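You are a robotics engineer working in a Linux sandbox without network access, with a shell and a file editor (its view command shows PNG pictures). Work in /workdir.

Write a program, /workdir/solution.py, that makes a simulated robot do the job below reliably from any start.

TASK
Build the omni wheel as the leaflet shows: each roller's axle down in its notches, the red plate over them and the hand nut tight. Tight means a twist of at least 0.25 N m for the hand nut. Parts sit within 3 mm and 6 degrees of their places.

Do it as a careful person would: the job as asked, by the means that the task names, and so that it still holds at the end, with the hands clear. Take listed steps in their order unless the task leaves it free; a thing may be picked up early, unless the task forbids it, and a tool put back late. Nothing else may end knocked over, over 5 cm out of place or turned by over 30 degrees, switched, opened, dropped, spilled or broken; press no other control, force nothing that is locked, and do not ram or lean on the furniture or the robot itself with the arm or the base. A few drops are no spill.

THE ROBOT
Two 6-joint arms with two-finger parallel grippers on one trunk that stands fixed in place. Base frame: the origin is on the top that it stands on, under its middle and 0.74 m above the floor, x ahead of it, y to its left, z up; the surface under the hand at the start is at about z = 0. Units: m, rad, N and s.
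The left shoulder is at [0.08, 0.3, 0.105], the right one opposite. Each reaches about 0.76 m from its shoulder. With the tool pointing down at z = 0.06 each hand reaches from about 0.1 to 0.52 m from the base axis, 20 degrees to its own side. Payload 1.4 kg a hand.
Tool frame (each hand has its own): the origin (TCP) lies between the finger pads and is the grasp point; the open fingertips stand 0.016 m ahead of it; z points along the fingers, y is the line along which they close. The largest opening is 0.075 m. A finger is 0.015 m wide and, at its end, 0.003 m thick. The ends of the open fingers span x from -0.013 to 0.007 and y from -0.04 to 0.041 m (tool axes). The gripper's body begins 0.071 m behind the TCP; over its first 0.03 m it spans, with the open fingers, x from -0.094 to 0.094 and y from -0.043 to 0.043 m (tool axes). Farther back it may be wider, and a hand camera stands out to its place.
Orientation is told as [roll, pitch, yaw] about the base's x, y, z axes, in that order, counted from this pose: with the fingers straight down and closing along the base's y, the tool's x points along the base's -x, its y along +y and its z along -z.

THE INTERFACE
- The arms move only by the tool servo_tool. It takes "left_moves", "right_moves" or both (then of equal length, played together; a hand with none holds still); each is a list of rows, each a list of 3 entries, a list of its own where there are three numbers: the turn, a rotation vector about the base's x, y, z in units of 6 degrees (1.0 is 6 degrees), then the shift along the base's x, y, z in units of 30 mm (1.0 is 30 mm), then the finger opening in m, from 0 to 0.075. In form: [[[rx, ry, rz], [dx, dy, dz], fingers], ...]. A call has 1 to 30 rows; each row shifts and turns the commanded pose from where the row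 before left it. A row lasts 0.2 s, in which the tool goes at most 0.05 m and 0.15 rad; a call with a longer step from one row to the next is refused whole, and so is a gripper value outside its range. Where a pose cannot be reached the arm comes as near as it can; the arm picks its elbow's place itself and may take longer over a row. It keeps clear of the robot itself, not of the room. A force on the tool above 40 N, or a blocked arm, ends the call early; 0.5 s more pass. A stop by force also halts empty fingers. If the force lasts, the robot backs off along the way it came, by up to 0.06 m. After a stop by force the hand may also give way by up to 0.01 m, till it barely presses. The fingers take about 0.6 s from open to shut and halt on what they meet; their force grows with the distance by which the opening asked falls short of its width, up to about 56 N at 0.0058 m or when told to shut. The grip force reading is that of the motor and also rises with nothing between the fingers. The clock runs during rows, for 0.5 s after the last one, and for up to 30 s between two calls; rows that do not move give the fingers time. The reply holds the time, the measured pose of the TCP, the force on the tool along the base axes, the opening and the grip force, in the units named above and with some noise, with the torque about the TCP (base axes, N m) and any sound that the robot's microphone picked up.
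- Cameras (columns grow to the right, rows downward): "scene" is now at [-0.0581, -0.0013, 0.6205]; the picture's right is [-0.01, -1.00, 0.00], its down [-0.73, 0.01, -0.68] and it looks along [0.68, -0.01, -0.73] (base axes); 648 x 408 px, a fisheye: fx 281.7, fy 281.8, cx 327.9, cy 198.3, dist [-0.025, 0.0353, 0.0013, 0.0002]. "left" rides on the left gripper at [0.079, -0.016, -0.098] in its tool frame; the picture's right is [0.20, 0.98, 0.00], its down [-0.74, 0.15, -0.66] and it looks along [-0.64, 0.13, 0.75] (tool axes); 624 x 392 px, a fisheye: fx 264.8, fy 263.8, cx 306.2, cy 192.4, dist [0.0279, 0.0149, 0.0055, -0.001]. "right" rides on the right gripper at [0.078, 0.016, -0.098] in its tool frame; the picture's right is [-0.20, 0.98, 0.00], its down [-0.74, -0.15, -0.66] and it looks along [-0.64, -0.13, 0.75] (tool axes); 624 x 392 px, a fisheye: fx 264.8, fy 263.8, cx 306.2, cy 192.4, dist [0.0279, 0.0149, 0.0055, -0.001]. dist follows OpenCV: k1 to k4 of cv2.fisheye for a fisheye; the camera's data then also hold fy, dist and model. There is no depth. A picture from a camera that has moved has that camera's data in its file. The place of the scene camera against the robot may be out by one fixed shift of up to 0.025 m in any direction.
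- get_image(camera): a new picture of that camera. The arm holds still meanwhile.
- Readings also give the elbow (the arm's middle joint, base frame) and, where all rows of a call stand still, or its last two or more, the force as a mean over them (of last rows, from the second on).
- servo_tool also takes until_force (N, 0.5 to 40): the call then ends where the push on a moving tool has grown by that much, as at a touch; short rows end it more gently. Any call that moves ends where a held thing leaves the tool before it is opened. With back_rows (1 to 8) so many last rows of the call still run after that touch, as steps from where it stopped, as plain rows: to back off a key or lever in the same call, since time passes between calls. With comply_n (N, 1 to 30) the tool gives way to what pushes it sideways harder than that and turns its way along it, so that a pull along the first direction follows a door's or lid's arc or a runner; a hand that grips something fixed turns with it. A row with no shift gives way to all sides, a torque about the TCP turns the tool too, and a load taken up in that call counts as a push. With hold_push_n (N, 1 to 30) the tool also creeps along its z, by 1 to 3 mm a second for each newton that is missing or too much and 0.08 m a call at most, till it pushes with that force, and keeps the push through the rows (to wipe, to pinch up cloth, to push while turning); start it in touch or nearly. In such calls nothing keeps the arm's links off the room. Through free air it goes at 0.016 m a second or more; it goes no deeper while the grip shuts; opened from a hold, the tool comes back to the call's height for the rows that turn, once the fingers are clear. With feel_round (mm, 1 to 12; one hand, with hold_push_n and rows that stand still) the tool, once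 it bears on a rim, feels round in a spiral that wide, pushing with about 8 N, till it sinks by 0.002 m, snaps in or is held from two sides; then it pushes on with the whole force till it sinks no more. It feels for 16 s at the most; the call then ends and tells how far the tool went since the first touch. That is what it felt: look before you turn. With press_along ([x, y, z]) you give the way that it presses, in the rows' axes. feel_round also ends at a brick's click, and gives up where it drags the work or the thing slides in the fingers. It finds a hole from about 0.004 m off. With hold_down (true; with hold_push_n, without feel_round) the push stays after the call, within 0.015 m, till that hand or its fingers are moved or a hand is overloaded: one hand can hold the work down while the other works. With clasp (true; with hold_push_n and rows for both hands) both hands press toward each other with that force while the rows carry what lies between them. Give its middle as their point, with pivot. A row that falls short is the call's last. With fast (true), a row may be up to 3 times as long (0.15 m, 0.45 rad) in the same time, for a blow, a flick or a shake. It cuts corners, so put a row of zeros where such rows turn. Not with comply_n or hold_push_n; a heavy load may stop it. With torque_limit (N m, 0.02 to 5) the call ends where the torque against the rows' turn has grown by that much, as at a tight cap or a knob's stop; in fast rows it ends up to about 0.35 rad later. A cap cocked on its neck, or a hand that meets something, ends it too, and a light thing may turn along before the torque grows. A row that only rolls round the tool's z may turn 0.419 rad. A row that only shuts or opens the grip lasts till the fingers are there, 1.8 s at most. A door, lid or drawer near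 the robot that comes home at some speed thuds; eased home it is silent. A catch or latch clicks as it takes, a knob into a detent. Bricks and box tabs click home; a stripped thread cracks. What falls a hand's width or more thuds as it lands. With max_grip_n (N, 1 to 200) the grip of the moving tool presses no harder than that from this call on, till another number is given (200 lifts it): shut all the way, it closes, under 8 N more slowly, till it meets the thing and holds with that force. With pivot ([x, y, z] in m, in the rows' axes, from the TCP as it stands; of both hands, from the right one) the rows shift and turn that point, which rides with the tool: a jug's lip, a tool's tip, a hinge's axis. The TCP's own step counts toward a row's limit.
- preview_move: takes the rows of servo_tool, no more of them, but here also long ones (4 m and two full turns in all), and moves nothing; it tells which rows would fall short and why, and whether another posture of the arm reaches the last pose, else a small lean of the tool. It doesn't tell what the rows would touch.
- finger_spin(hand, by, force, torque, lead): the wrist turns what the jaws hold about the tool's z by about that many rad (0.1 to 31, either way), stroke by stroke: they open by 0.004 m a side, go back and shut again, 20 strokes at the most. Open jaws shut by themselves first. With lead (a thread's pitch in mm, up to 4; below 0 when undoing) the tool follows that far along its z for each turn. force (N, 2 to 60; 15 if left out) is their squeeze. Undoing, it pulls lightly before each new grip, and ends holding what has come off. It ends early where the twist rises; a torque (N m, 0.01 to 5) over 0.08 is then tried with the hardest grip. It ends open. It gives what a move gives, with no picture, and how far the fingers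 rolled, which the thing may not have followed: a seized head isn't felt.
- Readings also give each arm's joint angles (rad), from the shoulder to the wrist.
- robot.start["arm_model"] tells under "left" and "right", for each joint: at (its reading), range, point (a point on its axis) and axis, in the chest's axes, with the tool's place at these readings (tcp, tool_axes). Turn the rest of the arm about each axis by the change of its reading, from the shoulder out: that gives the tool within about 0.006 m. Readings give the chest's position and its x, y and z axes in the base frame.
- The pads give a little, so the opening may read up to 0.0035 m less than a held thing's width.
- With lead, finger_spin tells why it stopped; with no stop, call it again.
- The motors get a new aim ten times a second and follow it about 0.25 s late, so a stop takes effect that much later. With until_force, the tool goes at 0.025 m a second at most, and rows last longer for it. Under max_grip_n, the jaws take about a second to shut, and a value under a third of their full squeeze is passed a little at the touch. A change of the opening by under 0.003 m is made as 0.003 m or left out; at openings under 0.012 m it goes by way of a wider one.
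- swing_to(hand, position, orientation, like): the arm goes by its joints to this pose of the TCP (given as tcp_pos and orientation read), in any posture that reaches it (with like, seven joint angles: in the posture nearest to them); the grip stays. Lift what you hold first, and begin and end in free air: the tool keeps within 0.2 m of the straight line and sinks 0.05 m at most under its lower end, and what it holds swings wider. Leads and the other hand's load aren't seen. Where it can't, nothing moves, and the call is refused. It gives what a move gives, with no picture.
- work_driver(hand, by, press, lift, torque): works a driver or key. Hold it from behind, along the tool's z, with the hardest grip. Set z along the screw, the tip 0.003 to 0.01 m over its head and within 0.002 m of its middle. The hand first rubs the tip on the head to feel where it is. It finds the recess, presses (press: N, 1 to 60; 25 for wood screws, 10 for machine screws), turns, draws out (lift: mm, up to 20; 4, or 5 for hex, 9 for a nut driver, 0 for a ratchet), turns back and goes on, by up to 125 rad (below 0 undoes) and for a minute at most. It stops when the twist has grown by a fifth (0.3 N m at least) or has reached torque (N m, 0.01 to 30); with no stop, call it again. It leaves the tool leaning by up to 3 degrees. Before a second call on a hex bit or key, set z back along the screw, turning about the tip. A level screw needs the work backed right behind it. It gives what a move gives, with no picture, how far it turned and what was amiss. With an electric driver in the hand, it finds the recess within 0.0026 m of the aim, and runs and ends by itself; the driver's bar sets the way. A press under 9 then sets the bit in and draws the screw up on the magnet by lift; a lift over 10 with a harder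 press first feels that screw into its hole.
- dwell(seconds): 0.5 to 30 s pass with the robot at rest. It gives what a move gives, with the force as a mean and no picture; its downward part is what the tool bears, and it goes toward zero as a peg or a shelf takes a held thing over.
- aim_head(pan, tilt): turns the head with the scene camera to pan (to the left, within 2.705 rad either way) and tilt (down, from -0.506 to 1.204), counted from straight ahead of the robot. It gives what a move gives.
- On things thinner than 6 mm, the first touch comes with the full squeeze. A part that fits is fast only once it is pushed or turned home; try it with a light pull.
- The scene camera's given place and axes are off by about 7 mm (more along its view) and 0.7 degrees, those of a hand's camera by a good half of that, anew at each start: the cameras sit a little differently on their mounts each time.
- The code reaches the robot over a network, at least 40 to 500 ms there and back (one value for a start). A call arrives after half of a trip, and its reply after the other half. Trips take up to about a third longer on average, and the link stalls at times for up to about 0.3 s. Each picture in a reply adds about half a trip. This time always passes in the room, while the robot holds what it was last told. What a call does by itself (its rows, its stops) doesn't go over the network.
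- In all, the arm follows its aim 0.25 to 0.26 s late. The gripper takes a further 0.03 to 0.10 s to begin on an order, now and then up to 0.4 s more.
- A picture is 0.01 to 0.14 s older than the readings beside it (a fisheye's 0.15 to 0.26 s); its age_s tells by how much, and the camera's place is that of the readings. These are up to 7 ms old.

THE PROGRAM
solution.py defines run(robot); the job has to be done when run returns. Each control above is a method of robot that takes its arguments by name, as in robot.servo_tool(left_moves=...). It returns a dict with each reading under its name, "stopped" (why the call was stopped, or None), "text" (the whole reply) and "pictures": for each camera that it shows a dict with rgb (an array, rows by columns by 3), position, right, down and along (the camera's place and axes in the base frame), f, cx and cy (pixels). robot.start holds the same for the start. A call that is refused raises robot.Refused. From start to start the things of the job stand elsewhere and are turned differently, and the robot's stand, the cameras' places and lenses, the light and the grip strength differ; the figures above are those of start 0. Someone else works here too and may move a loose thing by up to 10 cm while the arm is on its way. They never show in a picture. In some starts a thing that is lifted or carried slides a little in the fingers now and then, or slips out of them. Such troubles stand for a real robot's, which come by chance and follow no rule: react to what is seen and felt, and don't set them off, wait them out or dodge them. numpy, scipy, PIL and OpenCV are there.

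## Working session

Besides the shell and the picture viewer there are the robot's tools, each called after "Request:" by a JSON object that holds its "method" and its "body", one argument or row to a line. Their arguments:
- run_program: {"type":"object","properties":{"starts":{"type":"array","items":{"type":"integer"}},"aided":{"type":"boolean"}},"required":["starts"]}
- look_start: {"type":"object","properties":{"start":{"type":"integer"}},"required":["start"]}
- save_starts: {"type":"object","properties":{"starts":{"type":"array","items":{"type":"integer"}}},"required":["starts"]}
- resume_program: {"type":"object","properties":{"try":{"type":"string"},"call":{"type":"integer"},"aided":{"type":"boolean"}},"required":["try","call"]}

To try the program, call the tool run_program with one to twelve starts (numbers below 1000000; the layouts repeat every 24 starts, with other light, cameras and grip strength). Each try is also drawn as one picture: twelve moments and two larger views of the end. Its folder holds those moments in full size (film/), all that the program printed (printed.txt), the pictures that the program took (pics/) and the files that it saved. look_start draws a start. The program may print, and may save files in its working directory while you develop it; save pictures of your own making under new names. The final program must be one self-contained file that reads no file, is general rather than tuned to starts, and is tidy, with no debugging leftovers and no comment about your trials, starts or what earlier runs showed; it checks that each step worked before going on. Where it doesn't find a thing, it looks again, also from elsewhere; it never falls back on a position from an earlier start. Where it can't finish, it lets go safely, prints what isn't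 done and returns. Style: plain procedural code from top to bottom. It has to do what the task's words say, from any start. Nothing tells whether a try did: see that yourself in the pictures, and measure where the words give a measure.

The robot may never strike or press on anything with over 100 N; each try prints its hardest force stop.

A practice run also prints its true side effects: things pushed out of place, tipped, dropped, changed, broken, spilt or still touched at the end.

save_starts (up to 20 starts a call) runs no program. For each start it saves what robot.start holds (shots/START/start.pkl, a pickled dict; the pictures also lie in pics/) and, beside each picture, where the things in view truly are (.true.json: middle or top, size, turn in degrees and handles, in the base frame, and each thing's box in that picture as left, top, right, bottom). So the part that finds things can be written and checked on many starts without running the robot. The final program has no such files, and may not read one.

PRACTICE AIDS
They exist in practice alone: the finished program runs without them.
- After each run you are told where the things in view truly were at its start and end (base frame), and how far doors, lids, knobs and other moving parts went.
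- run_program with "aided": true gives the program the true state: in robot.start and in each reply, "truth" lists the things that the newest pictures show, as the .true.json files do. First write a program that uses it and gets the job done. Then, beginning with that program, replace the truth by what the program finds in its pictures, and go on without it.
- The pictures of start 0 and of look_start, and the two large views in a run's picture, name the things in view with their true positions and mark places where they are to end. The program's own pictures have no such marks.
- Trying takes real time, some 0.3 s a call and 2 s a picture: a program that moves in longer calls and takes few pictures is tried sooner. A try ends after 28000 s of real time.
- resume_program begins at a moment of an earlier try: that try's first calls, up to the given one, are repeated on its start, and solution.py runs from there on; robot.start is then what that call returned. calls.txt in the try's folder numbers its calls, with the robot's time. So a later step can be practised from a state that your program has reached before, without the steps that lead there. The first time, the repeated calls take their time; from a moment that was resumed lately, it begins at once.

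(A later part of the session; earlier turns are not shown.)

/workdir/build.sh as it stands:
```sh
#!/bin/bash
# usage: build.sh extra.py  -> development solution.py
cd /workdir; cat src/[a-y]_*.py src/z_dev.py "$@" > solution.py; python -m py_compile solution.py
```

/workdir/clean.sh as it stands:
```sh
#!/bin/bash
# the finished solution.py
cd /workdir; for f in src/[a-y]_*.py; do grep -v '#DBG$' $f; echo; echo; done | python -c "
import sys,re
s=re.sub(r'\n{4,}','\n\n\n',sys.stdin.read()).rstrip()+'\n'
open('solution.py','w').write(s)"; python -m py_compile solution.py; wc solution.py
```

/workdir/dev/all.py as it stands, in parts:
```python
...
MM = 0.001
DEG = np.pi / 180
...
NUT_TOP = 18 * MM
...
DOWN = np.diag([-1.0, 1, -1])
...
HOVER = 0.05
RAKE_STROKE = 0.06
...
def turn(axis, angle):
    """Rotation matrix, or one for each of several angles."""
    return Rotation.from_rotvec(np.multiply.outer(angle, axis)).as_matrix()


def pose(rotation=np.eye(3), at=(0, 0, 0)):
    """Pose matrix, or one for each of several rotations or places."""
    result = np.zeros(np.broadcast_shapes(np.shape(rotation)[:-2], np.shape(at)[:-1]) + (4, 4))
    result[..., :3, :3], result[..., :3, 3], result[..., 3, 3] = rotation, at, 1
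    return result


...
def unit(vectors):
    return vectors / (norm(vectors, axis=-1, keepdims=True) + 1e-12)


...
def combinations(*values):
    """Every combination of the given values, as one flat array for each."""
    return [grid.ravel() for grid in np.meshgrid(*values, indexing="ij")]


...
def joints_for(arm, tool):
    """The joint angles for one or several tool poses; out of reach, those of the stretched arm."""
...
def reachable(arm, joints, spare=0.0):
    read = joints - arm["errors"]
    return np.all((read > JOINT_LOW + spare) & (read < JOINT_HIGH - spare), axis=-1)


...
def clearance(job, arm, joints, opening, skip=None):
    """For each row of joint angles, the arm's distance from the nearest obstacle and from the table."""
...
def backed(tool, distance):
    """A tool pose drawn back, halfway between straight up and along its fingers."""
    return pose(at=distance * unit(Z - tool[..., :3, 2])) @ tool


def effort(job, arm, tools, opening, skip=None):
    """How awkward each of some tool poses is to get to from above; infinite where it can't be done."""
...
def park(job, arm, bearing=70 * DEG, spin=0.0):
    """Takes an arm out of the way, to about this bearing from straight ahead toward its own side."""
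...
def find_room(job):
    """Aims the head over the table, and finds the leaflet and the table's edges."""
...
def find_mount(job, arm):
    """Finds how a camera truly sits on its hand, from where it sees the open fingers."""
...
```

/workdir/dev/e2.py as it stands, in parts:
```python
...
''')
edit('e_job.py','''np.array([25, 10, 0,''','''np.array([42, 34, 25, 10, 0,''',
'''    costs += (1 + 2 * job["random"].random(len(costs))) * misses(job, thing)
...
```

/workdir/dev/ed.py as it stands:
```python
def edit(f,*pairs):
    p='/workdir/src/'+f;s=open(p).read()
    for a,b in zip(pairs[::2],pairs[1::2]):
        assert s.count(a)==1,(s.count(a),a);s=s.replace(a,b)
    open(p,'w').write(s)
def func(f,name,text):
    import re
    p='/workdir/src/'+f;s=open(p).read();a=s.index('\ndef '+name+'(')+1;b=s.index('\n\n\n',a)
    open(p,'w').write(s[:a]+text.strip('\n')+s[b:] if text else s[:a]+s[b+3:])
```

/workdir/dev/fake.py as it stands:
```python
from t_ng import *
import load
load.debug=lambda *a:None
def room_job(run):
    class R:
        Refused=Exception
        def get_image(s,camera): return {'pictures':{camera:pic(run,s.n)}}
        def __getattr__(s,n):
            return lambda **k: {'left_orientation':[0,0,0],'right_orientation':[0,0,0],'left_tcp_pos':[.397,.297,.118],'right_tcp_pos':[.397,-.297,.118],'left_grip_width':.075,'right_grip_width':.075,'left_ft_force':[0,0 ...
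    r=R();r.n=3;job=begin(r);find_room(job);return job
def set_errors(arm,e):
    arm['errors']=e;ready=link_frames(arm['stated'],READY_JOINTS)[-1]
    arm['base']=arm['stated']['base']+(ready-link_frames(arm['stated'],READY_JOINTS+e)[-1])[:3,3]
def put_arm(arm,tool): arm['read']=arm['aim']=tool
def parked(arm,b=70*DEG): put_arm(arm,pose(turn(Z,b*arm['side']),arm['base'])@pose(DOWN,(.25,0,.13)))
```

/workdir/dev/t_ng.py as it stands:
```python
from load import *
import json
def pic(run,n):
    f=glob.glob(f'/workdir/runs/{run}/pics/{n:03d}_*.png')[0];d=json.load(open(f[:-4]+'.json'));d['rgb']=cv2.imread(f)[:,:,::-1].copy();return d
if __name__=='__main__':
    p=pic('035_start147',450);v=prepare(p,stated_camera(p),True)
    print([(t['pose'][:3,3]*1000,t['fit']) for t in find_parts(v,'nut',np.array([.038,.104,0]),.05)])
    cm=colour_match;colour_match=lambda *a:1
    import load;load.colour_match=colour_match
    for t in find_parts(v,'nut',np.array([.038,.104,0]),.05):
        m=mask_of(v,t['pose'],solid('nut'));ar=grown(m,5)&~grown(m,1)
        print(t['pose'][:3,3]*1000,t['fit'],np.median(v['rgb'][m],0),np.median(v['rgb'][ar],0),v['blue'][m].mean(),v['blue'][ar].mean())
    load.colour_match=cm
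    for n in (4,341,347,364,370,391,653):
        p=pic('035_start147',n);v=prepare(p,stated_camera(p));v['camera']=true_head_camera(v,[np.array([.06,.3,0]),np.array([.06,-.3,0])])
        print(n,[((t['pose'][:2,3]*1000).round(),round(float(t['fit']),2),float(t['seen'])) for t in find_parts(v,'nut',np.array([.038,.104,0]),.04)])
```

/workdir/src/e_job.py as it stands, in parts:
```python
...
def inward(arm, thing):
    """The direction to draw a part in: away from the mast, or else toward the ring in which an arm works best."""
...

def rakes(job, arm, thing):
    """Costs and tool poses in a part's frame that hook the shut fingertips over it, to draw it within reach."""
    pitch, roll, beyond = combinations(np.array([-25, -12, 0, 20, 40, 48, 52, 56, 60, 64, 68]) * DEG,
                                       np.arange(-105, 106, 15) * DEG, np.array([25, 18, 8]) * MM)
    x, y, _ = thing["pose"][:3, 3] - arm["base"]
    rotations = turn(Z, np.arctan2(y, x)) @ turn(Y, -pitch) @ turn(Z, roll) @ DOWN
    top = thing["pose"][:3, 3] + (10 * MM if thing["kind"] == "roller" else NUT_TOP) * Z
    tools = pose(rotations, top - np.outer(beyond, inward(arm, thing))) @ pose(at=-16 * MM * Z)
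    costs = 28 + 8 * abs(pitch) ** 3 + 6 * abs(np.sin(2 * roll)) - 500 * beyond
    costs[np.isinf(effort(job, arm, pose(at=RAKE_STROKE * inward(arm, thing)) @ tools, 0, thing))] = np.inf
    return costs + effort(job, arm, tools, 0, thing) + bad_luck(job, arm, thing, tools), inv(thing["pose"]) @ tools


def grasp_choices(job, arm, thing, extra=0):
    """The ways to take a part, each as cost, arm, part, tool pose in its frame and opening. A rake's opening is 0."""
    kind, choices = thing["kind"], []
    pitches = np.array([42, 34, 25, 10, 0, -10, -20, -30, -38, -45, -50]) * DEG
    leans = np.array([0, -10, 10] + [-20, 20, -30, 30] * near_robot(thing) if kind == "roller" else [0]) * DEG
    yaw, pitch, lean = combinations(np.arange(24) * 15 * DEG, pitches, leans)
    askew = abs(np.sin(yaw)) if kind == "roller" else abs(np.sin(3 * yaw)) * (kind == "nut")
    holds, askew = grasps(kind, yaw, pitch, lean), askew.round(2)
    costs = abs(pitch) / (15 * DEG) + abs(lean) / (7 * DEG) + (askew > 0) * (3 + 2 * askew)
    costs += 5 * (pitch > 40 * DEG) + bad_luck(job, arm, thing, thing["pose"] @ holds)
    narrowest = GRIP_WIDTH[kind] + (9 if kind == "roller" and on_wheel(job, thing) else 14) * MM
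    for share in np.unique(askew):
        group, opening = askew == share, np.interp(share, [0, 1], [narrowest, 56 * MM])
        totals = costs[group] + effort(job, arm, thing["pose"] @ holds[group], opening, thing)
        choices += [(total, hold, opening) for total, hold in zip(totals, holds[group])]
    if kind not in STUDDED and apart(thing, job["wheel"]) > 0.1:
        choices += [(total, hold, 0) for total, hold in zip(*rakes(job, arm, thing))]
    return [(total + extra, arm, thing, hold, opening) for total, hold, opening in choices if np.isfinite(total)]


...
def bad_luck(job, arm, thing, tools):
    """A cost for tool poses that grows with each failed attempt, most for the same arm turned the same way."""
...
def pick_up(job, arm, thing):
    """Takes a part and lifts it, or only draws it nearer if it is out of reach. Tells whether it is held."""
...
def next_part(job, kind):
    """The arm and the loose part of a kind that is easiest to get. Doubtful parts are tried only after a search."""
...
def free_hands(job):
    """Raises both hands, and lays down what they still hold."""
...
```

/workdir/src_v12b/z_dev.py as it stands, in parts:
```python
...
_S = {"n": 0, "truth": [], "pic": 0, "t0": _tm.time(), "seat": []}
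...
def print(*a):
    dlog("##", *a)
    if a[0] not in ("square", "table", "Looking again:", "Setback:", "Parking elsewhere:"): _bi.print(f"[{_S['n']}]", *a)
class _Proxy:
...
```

```bash
cd /workdir/dev && timeout 280 python - <<'E' 2>&1 | head -70
from fake import *
np.set_printoptions(precision=2)
job=room_job('049_start246');L,R=job['arms'];parked(L);parked(R,20*DEG);job['builder']=R
job['wheel']={'kind':'hub','pose':pose(turn(Z,-45*DEG),(.365,-.12,0)),'fit':1,'seen':1}
t={'kind':'roller','pose':pose(turn(Z,130*DEG),(.007,.236,.012)),'fit':1,'seen':1};job['things']=[t];arm=L
d=-Y
pitch, lean, roll, beyond = combinations(np.array([-35,-25,-18,-12,-6,0,10]) * DEG, np.array([0,-10,10,-20,20])*DEG,np.arange(-105, 106, 15) * DEG, np.array([18, 8,0]) * MM)
x, y, _ = t["pose"][:3, 3] - arm["base"]
rot = turn(Z, np.arctan2(y, x)) @ turn(Y, -pitch) @turn(X,lean)@ turn(Z, roll) @ DOWN
tools = pose(rot, t["pose"][:3, 3] + .01*Z - np.outer(beyond, d)) @ pose(at=-16 * MM * Z)
e=effort(job,arm,tools,0,t)
ends=pose(at=.06*d)@tools
for i in np.argsort(e)[:min(22,np.isfinite(e).sum())]:
    j=joints_for(arm,ends[i:i+1]);h=joints_for(arm,backed(ends[i:i+1],HOVER))
    print(round(e[i]),round(pitch[i]/DEG),round(lean[i]/DEG),round(roll[i]/DEG),round(beyond[i]/MM),joints_for(arm,tools[i]),j[0],reachable(arm,j,.06),reachable(arm,h,.06),clearance(job,arm,j,0,t)[0].round(3),clearance(job,arm,h,0,t)[0].round(3))
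E
```

```text
table [28. 30. 25. 14.] [0.59 0.29 0.23 1.01] [0.7  0.71 0.  ]
2 -18 10 45 0 [-2.27 -0.22  0.88 -0.35  0.17  0.79] [-2.09 -0.03  0.72 -0.41  0.22  0.62] [ True] [ True] [-0.04] [-0.05]
3 -18 10 45 8 [-2.3  -0.24  0.9  -0.34  0.16  0.82] [-2.11 -0.05  0.74 -0.4   0.22  0.64] [ True] [ True] [-0.03] [-0.04]
3 -18 10 30 0 [-2.32 -0.18  0.87 -0.37  0.16  0.58] [-2.14 -0.    0.71 -0.42  0.21  0.4 ] [ True] [ True] [-0.04] [-0.05]
3 -18 -10 -60 0 [-2.3  -0.26  0.9  -0.33 -0.19 -1.01] [-2.11 -0.05  0.73 -0.34 -0.13 -1.2 ] [ True] [ True] [-0.03] [-0.04]
3 -12 10 30 0 [-2.33 -0.31  0.92 -0.39  0.16  0.59] [-2.13 -0.12  0.77 -0.47  0.2   0.39] [ True] [ True] [-0.03] [-0.03]
3 -12 10 45 0 [-2.27 -0.35  0.93 -0.37  0.17  0.79] [-2.08 -0.15  0.78 -0.46  0.21  0.6 ] [ True] [ True] [-0.02] [-0.03]
3 -18 10 30 8 [-2.35 -0.2   0.89 -0.36  0.15  0.61] [-2.16 -0.02  0.73 -0.41  0.21  0.42] [ True] [ True] [-0.04] [-0.04]
3 -18 10 30 18 [-2.39 -0.23  0.91 -0.35  0.13  0.65] [-2.18 -0.05  0.76 -0.41  0.2   0.45] [ True] [ True] [-0.03] [-0.03]
3 -12 10 30 8 [-2.36 -0.33  0.93 -0.37  0.15  0.62] [-2.15 -0.14  0.79 -0.46  0.2   0.41] [ True] [ True] [-0.02] [-0.03]
4 -6 10 30 0 [-2.33 -0.44  0.96 -0.4   0.17  0.6 ] [-2.11 -0.24  0.83 -0.52  0.19  0.37] [ True] [ True] [-0.01] [-0.01]
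4 -18 0 30 18 [-2.2  -0.24  0.92 -0.37  0.02  0.46] [-2.03 -0.03  0.75 -0.41  0.07  0.3 ] [ True] [ True] [-0.03] [-0.04]
4 -25 10 15 8 [-2.39 -0.03  0.83 -0.35  0.12  0.38] [-2.21  0.13  0.66 -0.36  0.2   0.21] [ True] [ True] [-0.05] [-0.06]
4 -12 -10 -60 0 [-2.3  -0.4   0.95 -0.35 -0.18 -1.01] [-2.09 -0.17  0.79 -0.39 -0.14 -1.21] [ True] [ True] [-0.01] [-0.02]
4 -12 10 45 8 [-2.3  -0.38  0.95 -0.35  0.17  0.83] [-2.1  -0.17  0.8  -0.45  0.21  0.62] [ True] [ True] [-0.01] [-0.02]
4 -18 -10 -45 0 [-2.26 -0.22  0.88 -0.35 -0.17 -0.79] [-2.08 -0.01  0.7  -0.36 -0.12 -0.96] [ True] [ True] [-0.04] [-0.04]
4 -25 0 -45 0 [-2.43 -0.06  0.83 -0.34 -0.07 -0.64] [-2.23  0.1   0.66 -0.33  0.01 -0.81] [ True] [ True] [-0.05] [-0.06]
4 -12 10 30 18 [-2.41 -0.36  0.95 -0.36  0.14  0.67] [-2.17 -0.18  0.82 -0.45  0.19  0.44] [ True] [ True] [-0.01] [-0.02]
5 -12 -10 -45 0 [-2.26 -0.35  0.93 -0.37 -0.17 -0.79] [-2.07 -0.12  0.77 -0.4  -0.13 -0.98] [ True] [ True] [-0.02] [-0.03]
5 -6 10 45 0 [-2.27 -0.49  0.98 -0.38  0.17  0.79] [-2.06 -0.27  0.84 -0.51  0.19  0.58] [ True] [ True] [-0.] [-0.01]
5 -6 10 30 8 [-2.37 -0.47  0.98 -0.38  0.16  0.64] [-2.13 -0.27  0.85 -0.5   0.19  0.39] [ True] [ True] [-0.] [-0.01]
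6 -18 10 60 0 [-2.23 -0.26  0.9  -0.33  0.19  1.01] [-2.05 -0.06  0.73 -0.4   0.24  0.84] [ True] [ True] [-0.03] [-0.04]
6 -18 -10 -45 8 [-2.29 -0.25  0.9  -0.35 -0.18 -0.76] [-2.1  -0.04  0.73 -0.36 -0.12 -0.94] [ True] [ True] [-0.03] [-0.04]
```

```bash
cd /workdir/dev && python - <<'E'
from ed import *
func('e_job.py','inward','''
def rake_stroke(arm, thing):
    """The way to draw a part: away from the mast, out from behind an arm's foot, or to where that arm works best."""
    from_mast, out = (thing["pose"][:3, 3] - [np.zeros(3), arm["base"]]) * (1, 1, 0)
    if norm(from_mast) < 0.15:
        return RAKE_STROKE * unit(from_mast)
    if out[0] < 0 and norm(out) < 0.15:
        return RAKE_STROKE / 2 * np.sign(out[1]) * Y
    return RAKE_STROKE * unit(out) * np.sign(0.3 - norm(out))
''')
func('e_job.py','rakes','''
def rakes(job, arm, thing):
    """Costs and tool poses in a part's frame that hook the shut fingertips over it, to draw it within reach."""
    stroke, (x, y, _) = rake_stroke(arm, thing), thing["pose"][:3, 3] - arm["base"]
    pitches, leans = [0, 20, 40, 48, 52, 56, 60, 64, 68], [0]
    if np.hypot(x, y) < 0.15:
        pitches, leans = [-25, -18, -12, -6, 0], [0, -10, 10]
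    pitch, lean, roll, beyond = combinations(np.array(pitches) * DEG, np.array(leans) * DEG,
                                             np.arange(-105, 106, 15) * DEG, np.array([25, 18, 8]) * MM)
    rotations = turn(Z, np.arctan2(y, x)) @ turn(Y, -pitch) @ turn(X, lean) @ turn(Z, roll) @ DOWN
    top = thing["pose"][:3, 3] + (10 * MM if thing["kind"] == "roller" else NUT_TOP) * Z
    tools = pose(rotations, top - np.outer(beyond, unit(stroke))) @ pose(at=-16 * MM * Z)
    costs = 28 + 8 * abs(pitch) ** 3 + 6 * abs(np.sin(2 * roll)) - 500 * beyond
    costs[np.isinf(effort(job, arm, pose(at=stroke) @ tools, 0, thing))] = np.inf
    return costs + effort(job, arm, tools, 0, thing) + bad_luck(job, arm, thing, tools), inv(thing["pose"]) @ tools
''')
edit('e_job.py','pose(at=RAKE_STROKE * inward(arm, thing))','pose(at=rake_stroke(arm, thing))')
E
grep -n "inward" ../src/*.py; timeout 280 python - <<'E' 2>&1 | head -60
from fake import *
job=room_job('049_start246');L,R=job['arms'];parked(L);parked(R,20*DEG);job['builder']=R
job['wheel']={'kind':'hub','pose':pose(turn(Z,-45*DEG),(.365,-.12,0)),'fit':1,'seen':1}
for at,yaw in [((.007,.236),130),((0.0,.22),90),((-.014,.216),99),((.007,.21),130),((.115,.25),90)]:
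    t={'kind':'roller','pose':pose(turn(Z,yaw*DEG),(*at,.012)),'fit':1,'seen':1};job['things']=[t]
    t0=time.time();c=sorted(grasp_choices(job,L,t),key=lambda c:c[0])
    print(at,round(time.time()-t0,2),len(c),sum(x[4]==0 for x in c),[round(x[0]) for x in c if x[4]][:6],[round(x[0]) for x in c if x[4]==0][:6])
E
cd .. && ./build.sh
```

```text
table [28. 30. 25. 14.] [0.6 0.3 0.2 1. ] [0.7 0.7 0. ]
(0.007, 0.236) 0.07 15 10 [15, 17, 17, 17, 21] [28, 29, 32, 32, 33, 34]
(0.0, 0.22) 0.08 46 33 [9, 13, 13, 13, 13, 14] [23, 24, 25, 26, 26, 26]
(-0.014, 0.216) 0.08 99 66 [6, 9, 9, 10, 10, 11] [22, 23, 23, 23, 24, 24]
(0.007, 0.21) 0.09 38 27 [10, 11, 13, 14, 14, 15] [24, 25, 25, 27, 27, 28]
(0.115, 0.25) 0.09 21 17 [16, 17, 18, 19] [33, 33, 34, 34, 34, 34]
```

```bash
cd /workdir && cat > dev/x_stop.py <<'E'
KEEP = False
class _Stop(Exception): pass
def fit_plate(*a): raise _Stop()
_begin = begin
def begin(robot):
    job = _begin(robot); job["setbacks"] = 25; return job
_run = run
def run(robot):
    try: _run(robot)
    except _Stop: print("all rollers seated")
E
./build.sh dev/x_stop.py
```

```text
(no output)
```

Request:
{"method": "resume_program", "body": {
  "try": "049_start246",
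  "call": 258
}}

```text
start 246: the program ran to its end; ended at 1060 s after 498 calls; force stops 0; side effects: none; picture: runs/052_start246/film.png
truly, at the start (base frame, m): omni wheel hub middle [0.365, -0.12, 0.026], turned -45.0 degrees; rubber roller middle [0.184, -0.134, 0.012], turned 27.0 degrees; rubber roller middle [0.296, -0.027, 0.012], turned 17.0 degrees; rubber roller middle [-0.014, 0.216, 0.012], turned 99.0 degrees; rubber roller middle [0.105, 0.069, 0.012], turned 173.0 degrees; rubber roller middle [0.441, -0.225, 0.012], turned -99.0 degrees; rubber roller middle [0.595, -0.332, 0.012], turned 6.0 degrees; rubber roller middle [0.301, -0.331, 0.012], turned -146.0 degrees; rubber roller middle [0.233, -0.184, 0.012], turned -117.0 degrees; clamp plate middle [0.674, -0.438, 0.009], turned 121.0 degrees; hand nut middle [0.224, 0.155, 0.009], turned 124.0 degrees; roller rack middle [0.473, -0.326, 0.004], turned -45.0 degrees; leaflet middle [0.531, 0.063, 0.133], turned -34.0 degrees; roller rack middle [0.169, -0.022, 0.004], turned -45.0 degrees
truly, at the end (base frame, m): omni wheel hub middle [0.365, -0.118, 0.026], turned -44.0 degrees; rubber roller middle [0.325, -0.16, 0.014], turned -44.0 degrees; rubber roller middle [0.365, -0.06, 0.014], turned 0.0 degrees; rubber roller middle [0.007, 0.236, 0.012], turned 130.0 degrees; rubber roller middle [0.406, -0.077, 0.014], turned 136.0 degrees; rubber roller middle [0.423, -0.117, 0.014], turned -89.0 degrees; rubber roller middle [0.366, -0.176, 0.014], turned 1.0 degrees; rubber roller middle [0.307, -0.119, 0.014], turned -90.0 degrees; rubber roller middle [0.407, -0.159, 0.014], turned -134.0 degrees; clamp plate middle [0.674, -0.438, 0.009], turned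 121.0 degrees; hand nut middle [0.224, 0.155, 0.009], turned 124.0 degrees; roller rack middle [0.169, -0.022, 0.004], turned -45.0 degrees; roller rack middle [0.473, -0.326, 0.004], turned -45.0 degrees; leaflet middle [0.531, 0.063, 0.133], turned -34.0 degrees
[498] Not done: 7 of 8 rollers are seated, the plate is not on and the hand nut is not tight.
```

```bash
cd /workdir; grep -v -E "lag|survey|every row" runs/052_start246/dbg.txt | cut -c1-190 | head -90
```

```text
[1]   > aim_h r 0 0.0 {'pan': -0.15, 'tilt': 1.0} t 416.0 [347.5 -98.6 100.8] F [0.1, 1.3, 0.4] Tz -0.02 w 0.0749 
[2]   > dwell r 0 0.0 {'seconds': 0.5} t 417.1 [347.5 -98.7 100.8] F [1.9, 1.2, -0.2] Tz -0.01 w 0.0749 
[3] ## table [37. 20. 25. 16.] [0.6 0.3 0.2 1. ] [0.7 0.7 0. ]
[5]   > servo l 2 [0. 0. 0.]  t 420.7 [ 54.3 541.7  94.4] F [1.1, -1.4, -0.3] Tz 0.0 w 0.0749 
[6] mount left 0.72 [-7.1  1.5  6.6  0.2  0.1  0.1]
[7]   > servo r 2 [0. 0. 0.]  t 422.1 [347.5 -98.8 100.8] F [0.3, 1.0, 0.0] Tz 0.01 w 0.0749 
[8] mount right 1.0 [-3.4 -1.7 -2.5 -0.1  0.3 -0.1]
[10]   > servo l 10 [-119.4  -25.1   -4.3]  t 426.6 [-64.1 516.7  90.1] F [1.0, -0.9, -1.2] Tz -0.05 w 0.0749 
[11]   > servo r 30 [-175.4 -455.1   -6.7]  t 433.4 [ 173.4 -554.4   94.5] F [2.3, -2.4, 2.2] Tz 0.09 w 0.0749 
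[12]   > servo r 22 [-237.1   37.2   -4.1]  t 438.4 [ -64.5 -517.4   91.2] F [-0.1, -0.4, 0.0] Tz -0.01 w 0.0749 
[14]   > servo l 7 [81.1 29.6 -0.1]  t 442.3 [ 14.5 548.6  89.6] F [-0.7, 1.8, 0.5] Tz -0.03 w 0.0749 
[15]   > servo r 30 [442.9 352.    3.1]  t 449.1 [ 377.3 -167.5   94.7] F [1.0, -0.7, -0.7] Tz 0.01 w 0.0749 
[16]   > servo r 3 [-1.8  6.9  0. ]  t 450.3 [ 375.6 -160.6   93.9] F [-2.0, -0.3, -0.9] Tz 0.03 w 0.0749 
[17] learn hub fit 1.00 seen 0.76 sur 165093 miss [-2.5  7.7  8.4  3.2 -1.5  0. ] err [-0.2 -0.1  0.1  1.8 -3.  -0.8] at [ 364.8 -117.9    0.    -0.    -0.     0.7] 
[17] seats [1 1 0 0 1 1 1 1] 0:1.00/0.6 1:1.00/0.6 3:- 4:0.99/0.4 5:0.94/0.3 6:1.00/0.6 7:0.99/0.4
[17] room 0.32366120659882186 230.0
[18]   > servo r 6 [-11.4  26.   12.1]  t 452.7 [ 364.8 -132.9  103.5] F [1.3, 0.0, -1.2] Tz 0.03 w 0.0749 
[20] learn hub fit 1.00 seen 0.77 sur 1 miss [ 0.4  0.1  0.5 -0.  -0.1  0. ] err [-0.2 -0.2  0.   2.1 -3.  -0.6] at [ 364.9 -117.9    0.1   -0.    -0.     0.8] 
[20] seats [1 1 0 0 1 1 1 1] 0:0.99/0.7 1:1.00/0.6 3:- 4:0.97/0.4 5:0.92/0.7 6:0.92/0.4 7:0.94/0.6
[20] MARK roller 6 45
[21] grasp right roller [364.2 -59.4  14.8  -0.7   0.3   1.1] -94.1 [-0.  0.  0.]
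[21] grasp right roller [364.2 -59.4  14.8  -0.7   0.3   1.1] 3.2 [-0.  0.  0.]
[22]   > servo r 18 [-12.3  77.1 -30.5]  t 459.6 [353.  -55.8  77.5] F [-2.1, -1.5, -0.5] Tz 0.0 w 0.0325 
[23] learn roller fit 0.84 seen 1.00 sur 729 miss [ 2.1 -0.6  3.  -3.9  1.7  0.1] err [ 0.1 -0.1  0.   2.  -2.9 -0.7] at [365.7 -60.   13.6  -0.9   0.1   0.9] 
[24]   > servo r 8 [  2.6  -0.7 -29.7]  t 462.1 [355.9 -55.3  49.8] F [-0.5, -0.3, 2.0] Tz 0.02 w 0.0325 
[25] learn roller fit 0.83 seen 1.00 sur 2 miss [-0.2 -0.7  1.2  2.4 -0.6 -0.1] err [ 0.2  0.1 -0.1  1.9 -3.1 -0.8] at [365.5 -60.2  14.4  -0.5   0.    0.7] 
[26]   > servo r 10 [ -0.1  -1.1 -21.7]  t 465.1 [356. -56.  28.] F [0.4, 0.3, 0.3] Tz -0.02 w 0.0325 
[26] too high 3.3710247246110447 0.3
[28]   > servo r 2 [0. 0. 0.]  t 466.6 [355.8 -56.3  27.5] F [1.2, 1.0, 1.5] Tz -0.01 w 0.0226 
[29]   > servo r 10 [ 0.4  1.1 52.4]  t 469.3 [354.9 -56.7  72.4] F [0.1, -0.6, -1.8] Tz -0.02 w 0.0226 
[30] held roller fit 0.83/1.00 seen 0.63 [-5.6  0.1 11. ] axis [-57.2   0.5  -2.6] was [-3.9 -1.1 10.9] at [364.7 -60.   58.9] 
[31]   > servo r 4 [-2.3 -1.   0.5]  t 471.2 [352.6 -57.6  77.5] F [-4.0, -0.8, -0.3] Tz 0.01 w 0.0226 
[32] learn hub fit 0.97 seen 0.56 sur 3174 miss [ 1.6  0.1  0.7  0.1 -0.4  0. ] err [ 0.2  0.4 -0.1  1.9 -3.  -0.7] at [ 365.9 -118.1    0.1    0.    -0.     0.9] 
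[32] held roller fit 0.92/1.00 seen 0.64 [-5.6  0.1 11. ] axis [-57.2   0.4  -2.6] was [-5.6  0.1 11. ] at [361.6 -60.9  63.8] 
[32] line 18.0 [-4.6  1.2 31.4] [ 0.  -0.1  0.2]
[33]   > servo r 10 [  1.4   0.2 -31.8]  t 474.2 [354.6 -57.   48.1] F [0.0, -0.2, 0.4] Tz 0.02 w 0.0226 
[34] learn hub fit 0.98 seen 0.54 sur 2 miss [-0.2  1.   0.3  0.1 -0.   0.1] err [ 0.1  0.5  0.1  1.7 -3.  -0.6] at [ 365.8 -117.5    0.2    0.    -0.     1. ] 
[34] held roller fit 0.82/1.00 seen 0.63 [-5.4  0.1 10.7] axis [-57.2   0.1  -2.6] was [-5.6  0.1 11. ] at [363.2 -60.5  34.5] 
[34] line 18.0 [-1.3  1.2  2.2] [ 0.  -0.  -0.2]
[35]   > servo r 7 [ 0.5  1.3 -0.3]  t 476.6 [355.5 -55.5  48.3] F [-0.3, -0.4, 0.7] Tz -0.01 w 0.0226 
[36] learn hub fit 0.97 seen 0.55 sur 1 miss [-0.4  0.5  0.3  0.   0.   0.1] err [ 0.1  0.6  0.1  1.7 -3.  -0.5] at [ 365.8 -117.2    0.2    0.    -0.     1.1] 
[36] held roller fit 0.78/1.00 seen 0.63 [-5.5  0.1 10.9] axis [-57.2   0.1  -2.6] was [-5.5  0.1 10.9] at [364.4 -59.   34.7] 
[36] line 18.0 [-0.1  0.   2.7] [ 0.2  0.1 -0.1]
[37]   > servo r 16 [ -0.1   0.4 -24.3]  t 480.8 [355.8 -55.3  28. ] F [1.2, 1.8, 3.2] Tz -0.05 w 0.0226 
[38] learn hub fit 0.97 seen 0.48 sur 1 miss [ 0.1  0.5 -0.3  0.1 -0.1  0.1] err [ 0.   0.5  0.3  1.6 -3.  -0.5] at [ 365.8 -117.3    0.2    0.     0.     1. ] 
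[38] line 0.0 [-0.2  0.1  0.6] [ 0.1 -0.1 -0.1]
[39]   > servo r 3 [-0.6 -0.4  6.2]  t 482.3 [355.7 -55.8  28.7] F [4.6, 3.0, 0.4] Tz 0.02 w 0.0226 
[40]   > servo r 2 [0. 0. 0.]  t 483.6 [354.6 -56.   26.2] F [1.4, 0.7, 0.5] Tz 0.0 w 0.0304 
[41]   > servo r 10 [ 0.6 -0.1 50. ]  t 486.3 [353.8 -56.9  73.5] F [-0.4, 0.3, -0.7] Tz 0.01 w 0.0304 
[42] learn hub fit 0.98 seen 0.60 sur 3 miss [-0.5 -0.5  0.9 -0.2  0.2  0.2] err [-0.1  0.6  0.3  1.4 -3.  -0.5] at [ 365.8 -117.1    0.2    0.     0.     1.1] 
[42] seats [1 1 1 0 1 1 1 1] 2:1.00/0.1 3:- 4:1.00/0.5 5:1.00/0.8
[42] MARK roller 7 80
[44]   > preview 0.803 rad; no clear posture reaches the last pose from here)
[45]   > preview  tool turned by [0.524, 0.0, 0.087] rad about the base axes)
[46]   > preview 0.733 rad; no clear posture reaches the last pose from here)
[47]   > preview 1.466 rad; no clear posture reaches the last pose from here)
[48]   > preview  1.71 rad; no clear posture reaches the last pose from here)
[49]   > preview 1.466 rad; no clear posture reaches the last pose from here)
[50]   > preview 1.484 rad; no clear posture reaches the last pose from here)
[51]   > preview  1.71 rad; no clear posture reaches the last pose from here)
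[52]   > preview 1.728 rad; no clear posture reaches the last pose from here)
[53]   > preview 1.501 rad; no clear posture reaches the last pose from here)
[54]   > preview 0.681 rad; no clear posture reaches the last pose from here)
[55]   > preview 1.902 rad; no clear posture reaches the last pose from here)
[56]   > servo l 7 [-80.9 -30.5   0.1]  t 492.6 [-63.9 517.   89.9] F [2.2, -2.0, -1.8] Tz -0.03 w 0.0749 
[58]   > servo r 30 [-266.  -530.2   51.6]  t 500.0 [  90.3 -588.3  129.1] F [0.7, -1.8, -0.1] Tz -0.03 w 0.0749 
[59]   > servo r 12 [-149.8   59.6    3.8]  t 503.1 [ -61.  -528.   131.8] F [-0.2, -1.8, -0.5] Tz -0.06 w 0.0749 
[62]   > preview 0.646 rad; no clear posture reaches the last pose from here)
[63]   > preview 0.628 rad; no clear posture reaches the last pose from here)
[64]   > preview 1.326 rad; no clear posture reaches the last pose from here)
[65]   > preview 1.484 rad; no clear posture reaches the last pose from here)
[66]   > preview 1.292 rad; no clear posture reaches the last pose from here)
[67]   > preview 1.309 rad; no clear posture reaches the last pose from here)
[68]   > preview 1.431 rad; no clear posture reaches the last pose from here)
[69]   > preview 1.466 rad; no clear posture reaches the last pose from here)
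[70]   > preview 1.257 rad; no clear posture reaches the last pose from here)
[71]   > preview 0.559 rad; no clear posture reaches the last pose from here)
[72]   > preview 1.623 rad; no clear posture reaches the last pose from here)
[73]   > servo l 30 [ 321.7 -181.9    0. ]  t 515.2 [254.8 335.2  89.9] F [-5.0, 0.2, -2.4] Tz -0.09 w 0.0749 
[74]   > servo l 1 [0. 0. 0.]  t 516.1 [254.7 335.2  89.9] F [-2.1, 0.3, -1.1] Tz -0.01 w 0.0749 
[76]   > servo r 22 [365.6 146.7 -39.9]  t 521.5 [ 304.1 -379.9   93.3] F [-1.4, 0.4, -0.4] Tz 0.05 w 0.0749 
[79]   > preview 2.112 rad; no clear posture reaches the last pose from here)
[80]   > preview ol turned by [0.524, -0.017, 0.087] rad about the base axes)
[81]   > preview 1.902 rad; no clear posture reaches the last pose from here)
[82]   > preview 1.501 rad; no clear posture reaches the last pose from here)
[83]   > preview 1.309 rad; no clear posture reaches the last pose from here)
[84]   > preview 1.484 rad; no clear posture reaches the last pose from here)
[85]   > preview 1.484 rad; no clear posture reaches the last pose from here)
[86]   > preview 1.309 rad; no clear posture reaches the last pose from here)
[87]   > preview 1.309 rad; no clear posture reaches the last pose from here)
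```

```bash
cd /workdir/dev && python - <<'E'
from ed import *
edit('e_job.py','''    costs += 5 * (pitch > 40 * DEG) + bad_luck''','''    costs += askew * np.maximum(abs(lean) / DEG - 10, 0) * 2  # the higher fingertip would pass over the axle's end
    costs += 5 * (pitch > 40 * DEG) + bad_luck''')
E
cd .. && cat > dev/x_corner.py <<'E'
KEEP = False
_rakes, _survey = rakes, survey
def rakes(job, arm, thing):
    c, h = _rakes(job, arm, thing)
    return c - 100 * (job["force"] and not job["missed"] and arm["name"] == "left"), h
def survey(job):
    _survey(job)
    for t in job["things"]:
        if t["kind"] == "roller" and not (t["pose"][0, 3] < 0.07 and t["pose"][1, 3] > 0.1): t["kind"] = "nut"
def run(robot):
    force = int(round(robot.start["left_tcp_pos"][2] * 1e4)) % 3 == 0
    robot = _Proxy(robot); job = begin(robot); _S["job"] = job; job["force"] = force
    find_room(job); survey(job)
    for arm in job["arms"]: find_mount(job, arm)
    job["builder"] = job["arms"][1]; park(job, job["arms"][0]); print("forced rake", force)
    for _ in range(5):
        try:
            if any(a["held"] for a in job["arms"]): free_hands(job); print("put down"); return
            free_hands(job)
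            arm, thing = next_part(job, "roller")
            print(arm["name"], "held" if pick_up(job, arm, thing) else "raked", thing["pose"][:2, 3] / MM)
            if not arm["held"]: park(job, arm)
        except RuntimeError as trouble:
            print("setback", trouble); job["setbacks"] += 1; job["missed"] += filter(None, [job.pop("attempt", None)])
            if "no loose" in str(trouble): return
E
./build.sh dev/x_corner.py
```

```text
(no output)
```

Request:
{"method": "run_program", "body": {
  "starts": [246,126,102,222,174,150],
  "aided": true
}}

```text
start 246: the program ran to its end; ended at 70 s after 50 calls; force stops 0; side effects: none; picture: runs/053_start246/film.png
truly, at the start (base frame, m): omni wheel hub middle [0.365, -0.12, 0.026], turned -45.0 degrees; rubber roller middle [0.184, -0.134, 0.012], turned 27.0 degrees; rubber roller middle [0.296, -0.027, 0.012], turned 17.0 degrees; rubber roller middle [-0.014, 0.216, 0.012], turned 99.0 degrees; rubber roller middle [0.105, 0.069, 0.012], turned 173.0 degrees; rubber roller middle [0.441, -0.225, 0.012], turned -99.0 degrees; rubber roller middle [0.595, -0.332, 0.012], turned 6.0 degrees; rubber roller middle [0.301, -0.331, 0.012], turned -146.0 degrees; rubber roller middle [0.233, -0.184, 0.012], turned -117.0 degrees; clamp plate middle [0.674, -0.438, 0.009], turned 121.0 degrees; hand nut middle [0.224, 0.155, 0.009], turned 124.0 degrees; roller rack middle [0.473, -0.326, 0.004], turned -45.0 degrees; leaflet middle [0.531, 0.063, 0.133], turned -34.0 degrees; roller rack middle [0.169, -0.022, 0.004], turned -45.0 degrees
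truly, at the end (base frame, m): omni wheel hub middle [0.365, -0.12, 0.026], turned -45.0 degrees; rubber roller middle [0.184, -0.134, 0.012], turned 27.0 degrees; rubber roller middle [0.296, -0.027, 0.012], turned 17.0 degrees; rubber roller middle [0.263, 0.063, 0.012], turned -177.0 degrees; rubber roller middle [0.105, 0.069, 0.012], turned 173.0 degrees; rubber roller middle [0.441, -0.225, 0.012], turned -99.0 degrees; rubber roller middle [0.595, -0.332, 0.012], turned 6.0 degrees; rubber roller middle [0.301, -0.331, 0.012], turned -146.0 degrees; rubber roller middle [0.233, -0.184, 0.012], turned -117.0 degrees; clamp plate middle [0.674, -0.438, 0.009], turned 121.0 degrees; hand nut middle [0.224, 0.155, 0.009], turned 124.0 degrees; roller rack middle [0.169, -0.022, 0.004], turned -45.0 degrees; roller rack middle [0.473, -0.326, 0.004], turned -45.0 degrees; leaflet middle [0.531, 0.063, 0.133], turned -34.0 degrees
[9] forced rake False
[40] setback the left arm fell short by 45 mm
[50] put down

start 126: the program ran to its end; ended at 63 s after 46 calls; force stops 0; side effects: none; picture: runs/053_start126/film.png
truly, at the start (base frame, m): omni wheel hub middle [0.365, -0.12, 0.026], turned -45.0 degrees; rubber roller middle [0.184, -0.134, 0.012], turned 27.0 degrees; rubber roller middle [0.296, -0.027, 0.012], turned 17.0 degrees; rubber roller middle [-0.014, 0.216, 0.012], turned 99.0 degrees; rubber roller middle [0.105, 0.069, 0.012], turned 173.0 degrees; rubber roller middle [0.441, -0.225, 0.012], turned -99.0 degrees; rubber roller middle [0.595, -0.332, 0.012], turned 6.0 degrees; rubber roller middle [0.301, -0.331, 0.012], turned -146.0 degrees; rubber roller middle [0.233, -0.184, 0.012], turned -117.0 degrees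; clamp plate middle [0.674, -0.438, 0.009], turned 121.0 degrees; hand nut middle [0.224, 0.155, 0.009], turned 124.0 degrees; roller rack middle [0.473, -0.326, 0.004], turned -45.0 degrees; leaflet middle [0.531, 0.063, 0.133], turned -34.0 degrees; roller rack middle [0.169, -0.022, 0.004], turned -45.0 degrees
truly, at the end (base frame, m): omni wheel hub middle [0.365, -0.12, 0.026], turned -45.0 degrees; rubber roller middle [0.184, -0.134, 0.012], turned 27.0 degrees; rubber roller middle [0.296, -0.027, 0.012], turned 17.0 degrees; rubber roller middle [0.238, 0.077, 0.012], turned 153.0 degrees; rubber roller middle [0.105, 0.069, 0.012], turned 173.0 degrees; rubber roller middle [0.441, -0.225, 0.012], turned -99.0 degrees; rubber roller middle [0.595, -0.332, 0.012], turned 6.0 degrees; rubber roller middle [0.301, -0.331, 0.012], turned -146.0 degrees; rubber roller middle [0.233, -0.184, 0.012], turned -117.0 degrees; clamp plate middle [0.674, -0.438, 0.009], turned 121.0 degrees; hand nut middle [0.224, 0.155, 0.009], turned 124.0 degrees; roller rack middle [0.169, -0.022, 0.004], turned -45.0 degrees; roller rack middle [0.473, -0.326, 0.004], turned -45.0 degrees; leaflet middle [0.531, 0.063, 0.133], turned -34.0 degrees
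[9] forced rake False
[38] left held [ -6.6 216.8]
[46] put down

start 102: the program ran to its end; ended at 78 s after 47 calls; force stops 0; side effects: none; picture: runs/053_start102/film.png
truly, at the start (base frame, m): omni wheel hub middle [0.365, -0.12, 0.026], turned -45.0 degrees; rubber roller middle [0.184, -0.134, 0.012], turned 27.0 degrees; rubber roller middle [0.296, -0.027, 0.012], turned 17.0 degrees; rubber roller middle [-0.014, 0.216, 0.012], turned 99.0 degrees; rubber roller middle [0.105, 0.069, 0.012], turned 173.0 degrees; rubber roller middle [0.441, -0.225, 0.012], turned -99.0 degrees; rubber roller middle [0.595, -0.332, 0.012], turned 6.0 degrees; rubber roller middle [0.301, -0.331, 0.012], turned -146.0 degrees; rubber roller middle [0.233, -0.184, 0.012], turned -117.0 degrees; clamp plate middle [0.674, -0.438, 0.009], turned 121.0 degrees; hand nut middle [0.224, 0.155, 0.009], turned 124.0 degrees; roller rack middle [0.473, -0.326, 0.004], turned -45.0 degrees; leaflet middle [0.531, 0.063, 0.133], turned -34.0 degrees; roller rack middle [0.169, -0.022, 0.004], turned -45.0 degrees
truly, at the end (base frame, m): omni wheel hub middle [0.365, -0.12, 0.026], turned -45.0 degrees; rubber roller middle [0.184, -0.134, 0.012], turned 27.0 degrees; rubber roller middle [0.296, -0.027, 0.012], turned 17.0 degrees; rubber roller middle [0.264, 0.056, 0.012], turned -176.0 degrees; rubber roller middle [0.105, 0.069, 0.012], turned 173.0 degrees; rubber roller middle [0.441, -0.225, 0.012], turned -99.0 degrees; rubber roller middle [0.595, -0.332, 0.012], turned 6.0 degrees; rubber roller middle [0.301, -0.331, 0.012], turned -146.0 degrees; rubber roller middle [0.233, -0.184, 0.012], turned -117.0 degrees; clamp plate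 middle [0.674, -0.438, 0.009], turned 121.0 degrees; hand nut middle [0.224, 0.155, 0.009], turned 124.0 degrees; roller rack middle [0.169, -0.022, 0.004], turned -45.0 degrees; roller rack middle [0.473, -0.326, 0.004], turned -45.0 degrees; leaflet middle [0.531, 0.063, 0.133], turned -34.0 degrees
[9] forced rake False
[38] left held [-11.1 215.4]
[47] put down

start 222: the program ran to its end; ended at 96 s after 176 calls; force stops 0; side effects: none; picture: runs/053_start222/film.png
truly, at the start (base frame, m): omni wheel hub middle [0.365, -0.12, 0.026], turned -45.0 degrees; rubber roller middle [0.184, -0.134, 0.012], turned 27.0 degrees; rubber roller middle [0.296, -0.027, 0.012], turned 17.0 degrees; rubber roller middle [-0.014, 0.216, 0.012], turned 99.0 degrees; rubber roller middle [0.105, 0.069, 0.012], turned 173.0 degrees; rubber roller middle [0.441, -0.225, 0.012], turned -99.0 degrees; rubber roller middle [0.595, -0.332, 0.012], turned 6.0 degrees; rubber roller middle [0.301, -0.331, 0.012], turned -146.0 degrees; rubber roller middle [0.233, -0.184, 0.012], turned -117.0 degrees; clamp plate middle [0.674, -0.438, 0.009], turned 121.0 degrees; hand nut middle [0.224, 0.155, 0.009], turned 124.0 degrees; roller rack middle [0.473, -0.326, 0.004], turned -45.0 degrees; leaflet middle [0.531, 0.063, 0.133], turned -34.0 degrees; roller rack middle [0.169, -0.022, 0.004], turned -45.0 degrees
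truly, at the end (base frame, m): omni wheel hub middle [0.365, -0.12, 0.026], turned -45.0 degrees; rubber roller middle [0.184, -0.134, 0.012], turned 27.0 degrees; rubber roller middle [0.296, -0.027, 0.012], turned 17.0 degrees; rubber roller middle [0.159, 0.114, 0.012], turned 33.0 degrees; rubber roller middle [0.105, 0.069, 0.012], turned 173.0 degrees; rubber roller middle [0.441, -0.225, 0.012], turned -99.0 degrees; rubber roller middle [0.595, -0.332, 0.012], turned 6.0 degrees; rubber roller middle [0.301, -0.331, 0.012], turned -146.0 degrees; rubber roller middle [0.233, -0.184, 0.012], turned -117.0 degrees; clamp plate middle [0.674, -0.438, 0.009], turned 121.0 degrees; hand nut middle [0.224, 0.155, 0.009], turned 124.0 degrees; roller rack middle [0.473, -0.326, 0.004], turned -45.0 degrees; roller rack middle [0.169, -0.022, 0.004], turned -45.0 degrees; leaflet middle [0.531, 0.063, 0.133], turned -34.0 degrees
[9] forced rake True
[135] setback the left arm fell short by 183 mm
[143] setback the roller is not where it was last seen
[168] left held [-32.9 164.2]
[176] put down

start 174: the program ran to its end; ended at 93 s after 169 calls; force stops 0; side effects: none; picture: runs/053_start174/film.png
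truly, at the start (base frame, m): omni wheel hub middle [0.365, -0.12, 0.026], turned -45.0 degrees; rubber roller middle [0.184, -0.134, 0.012], turned 27.0 degrees; rubber roller middle [0.296, -0.027, 0.012], turned 17.0 degrees; rubber roller middle [-0.014, 0.216, 0.012], turned 99.0 degrees; rubber roller middle [0.105, 0.069, 0.012], turned 173.0 degrees; rubber roller middle [0.441, -0.225, 0.012], turned -99.0 degrees; rubber roller middle [0.595, -0.332, 0.012], turned 6.0 degrees; rubber roller middle [0.301, -0.331, 0.012], turned -146.0 degrees; rubber roller middle [0.233, -0.184, 0.012], turned -117.0 degrees; clamp plate middle [0.674, -0.438, 0.009], turned 121.0 degrees; hand nut middle [0.224, 0.155, 0.009], turned 124.0 degrees; roller rack middle [0.473, -0.326, 0.004], turned -45.0 degrees; leaflet middle [0.531, 0.063, 0.133], turned -34.0 degrees; roller rack middle [0.169, -0.022, 0.004], turned -45.0 degrees
truly, at the end (base frame, m): omni wheel hub middle [0.365, -0.12, 0.026], turned -45.0 degrees; rubber roller middle [0.184, -0.134, 0.012], turned 27.0 degrees; rubber roller middle [0.296, -0.027, 0.012], turned 17.0 degrees; rubber roller middle [0.257, 0.057, 0.012], turned 122.0 degrees; rubber roller middle [0.105, 0.069, 0.012], turned 173.0 degrees; rubber roller middle [0.441, -0.225, 0.012], turned -99.0 degrees; rubber roller middle [0.595, -0.332, 0.012], turned 6.0 degrees; rubber roller middle [0.301, -0.331, 0.012], turned -146.0 degrees; rubber roller middle [0.233, -0.184, 0.012], turned -117.0 degrees; clamp plate middle [0.674, -0.438, 0.009], turned 121.0 degrees; hand nut middle [0.224, 0.155, 0.009], turned 124.0 degrees; roller rack middle [0.169, -0.022, 0.004], turned -45.0 degrees; roller rack middle [0.473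, -0.326, 0.004], turned -45.0 degrees; leaflet middle [0.531, 0.063, 0.133], turned -34.0 degrees
[9] forced rake True
[131] setback the left arm fell short by 186 mm
[160] left held [-11. 217.]
[169] put down

start 150: the program ran to its end; ended at 94 s after 52 calls; force stops 0; side effects: none; picture: runs/053_start150/film.png
truly, at the start (base frame, m): omni wheel hub middle [0.365, -0.12, 0.026], turned -45.0 degrees; rubber roller middle [0.184, -0.134, 0.012], turned 27.0 degrees; rubber roller middle [0.296, -0.027, 0.012], turned 17.0 degrees; rubber roller middle [-0.014, 0.216, 0.012], turned 99.0 degrees; rubber roller middle [0.105, 0.069, 0.012], turned 173.0 degrees; rubber roller middle [0.441, -0.225, 0.012], turned -99.0 degrees; rubber roller middle [0.595, -0.332, 0.012], turned 6.0 degrees; rubber roller middle [0.301, -0.331, 0.012], turned -146.0 degrees; rubber roller middle [0.233, -0.184, 0.012], turned -117.0 degrees; clamp plate middle [0.674, -0.438, 0.009], turned 121.0 degrees; hand nut middle [0.224, 0.155, 0.009], turned 124.0 degrees; roller rack middle [0.473, -0.326, 0.004], turned -45.0 degrees; leaflet middle [0.531, 0.063, 0.133], turned -34.0 degrees; roller rack middle [0.169, -0.022, 0.004], turned -45.0 degrees
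truly, at the end (base frame, m): omni wheel hub middle [0.365, -0.12, 0.026], turned -45.0 degrees; rubber roller middle [0.184, -0.134, 0.012], turned 27.0 degrees; rubber roller middle [0.296, -0.027, 0.012], turned 17.0 degrees; rubber roller middle [0.257, 0.054, 0.012], turned 122.0 degrees; rubber roller middle [0.105, 0.069, 0.012], turned 173.0 degrees; rubber roller middle [0.441, -0.225, 0.012], turned -99.0 degrees; rubber roller middle [0.595, -0.332, 0.012], turned 6.0 degrees; rubber roller middle [0.301, -0.331, 0.012], turned -146.0 degrees; rubber roller middle [0.233, -0.184, 0.012], turned -117.0 degrees; clamp plate middle [0.674, -0.438, 0.009], turned 121.0 degrees; hand nut middle [0.224, 0.155, 0.009], turned 124.0 degrees; roller rack middle [0.169, -0.022, 0.004], turned -45.0 degrees; roller rack middle [0.473, -0.326, 0.004], turned -45.0 degrees; leaflet middle [0.531, 0.063, 0.133], turned -34.0 degrees
[9] forced rake False
[43] left held [ -7.5 215.5]
[52] put down
```

```bash
cd /workdir; ./clean.sh; for r in runs/053_*; do echo "== $r"; grep -E "grasp|too high|##" $r/dbg.txt | grep -v table | cut -c1-130 | head -22; done
```

```text
 1641 11140 84116 solution.py
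== runs/053_start102
[9] ## forced rake False
[13] grasp left roller [-15.2 215.8  11.1   0.   -0.   98.6] 18.7 [ 75. -10.  -0.]
[16] grasp left roller [-15.2 215.8  11.1   0.   -0.   98.6] 8.7 [ 75. -10.  -0.]
[24] grasp left roller [ -9.4 214.5  12.    0.   -0.3  94.6] 8.0 [ 90. -10.   0.]
[33] too high 0.2247517867561416 1.3
[38] ## left held [-11.1 215.4]
[47] ## put down
== runs/053_start126
[9] ## forced rake False
[13] grasp left roller [-15.  216.5  10.8   0.   -0.   98.2] 19.6 [ 75. -10.  -0.]
[16] grasp left roller [-15.  216.5  10.8   0.   -0.   98.2] 8.7 [ 75. -10.  -0.]
[25] grasp left roller [ -8.3 216.8  12.   -0.1   0.2  95.5] 9.4 [ 90. -10.   0.]
[34] too high 0.702343466393255 1.1
[38] ## left held [ -6.6 216.8]
[46] ## put down
== runs/053_start150
[9] ## forced rake False
[13] grasp left roller [-14.7 216.   11.1  -0.   -0.   99.1] 19.0 [ 75. -10.  -0.]
[16] grasp left roller [-14.7 216.   11.1  -0.   -0.   99.1] 8.7 [ 75. -10.  -0.]
[26] grasp left roller [ -5.  215.9  12.    0.1   0.1  94.7] 9.7 [ 90. -10.  10.]
[35] too high 8.100810920527023 0.4
[43] ## left held [ -7.5 215.5]
[52] ## put down
== runs/053_start174
[9] ## forced rake True
[69] grasp left roller [-14.1 217.4  10.7   0.   -0.  100.1] -53.3 [ 83.2 -11.3  -2.8]
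[128] grasp left roller [-14.1 217.4  10.7   0.   -0.  100.1] -64.5 [ 83.2 -11.3  -2.8]
[131] ## setback the left arm fell short by 186 mm
[135] grasp left roller [-14.  217.3  10.7   0.   -0.   99.6] 20.8 [180.  20.   0.]
[137] grasp left roller [-14.  217.3  10.7   0.   -0.   99.6] 9.9 [180.  20.   0.]
[147] grasp left roller [ -8.7 217.3  14.2   0.1   0.   95.1] 19.1 [ 90. -10.  10.]
[156] too high 1.3358851202869282 1.4
[160] ## left held [-11. 217.]
[169] ## put down
== runs/053_start222
[9] ## forced rake True
[71] grasp left roller [-14.5 216.5  11.1   0.   -0.   99.8] -54.5 [ 83.7 -11.3  -2.8]
[132] grasp left roller [-14.5 216.5  11.1   0.   -0.   99.8] -64.8 [ 83.7 -11.3  -2.8]
[135] ## setback the left arm fell short by 183 mm
[139] grasp left roller [-14.4 216.5  11.1   0.   -0.  100.1] 20.2 [180.  20.   0.]
[141] grasp left roller [-14.4 216.5  11.1   0.   -0.  100.1] 10.0 [180.  20.   0.]
[143] ## setback the roller is not where it was last seen
[148] grasp left roller [-45.9 162.9  11.8   0.   -0.  100.1] 12.1 [180. -10. -10.]
[150] grasp left roller [-45.9 162.9  11.8   0.   -0.  100.1] 2.6 [180. -10. -10.]
[155] grasp left roller [-33.  164.2  12.    0.2   0.2  96.9] 1.7 [180.   0. -10.]
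[164] too high 1.977426501089837 0.1
[168] ## left held [-32.9 164.2]
[176] ## put down
== runs/053_start246
[9] ## forced rake False
[14] grasp left roller [-15.  217.4  10.8   0.   -0.  101.6] 21.5 [ 75. -10.  -0.]
[18] grasp left roller [-15.  217.4  10.8   0.   -0.  101.6] 8.8 [ 75. -10.  -0.]
[26] grasp left roller [ -8.1 215.8  12.    0.   -0.1  95.3] 8.7 [ 90. -10.   0.]
[36] too high 0.6210770791959599 2.7
[40] ## setback the left arm fell short by 45 mm
[50] ## put down
```

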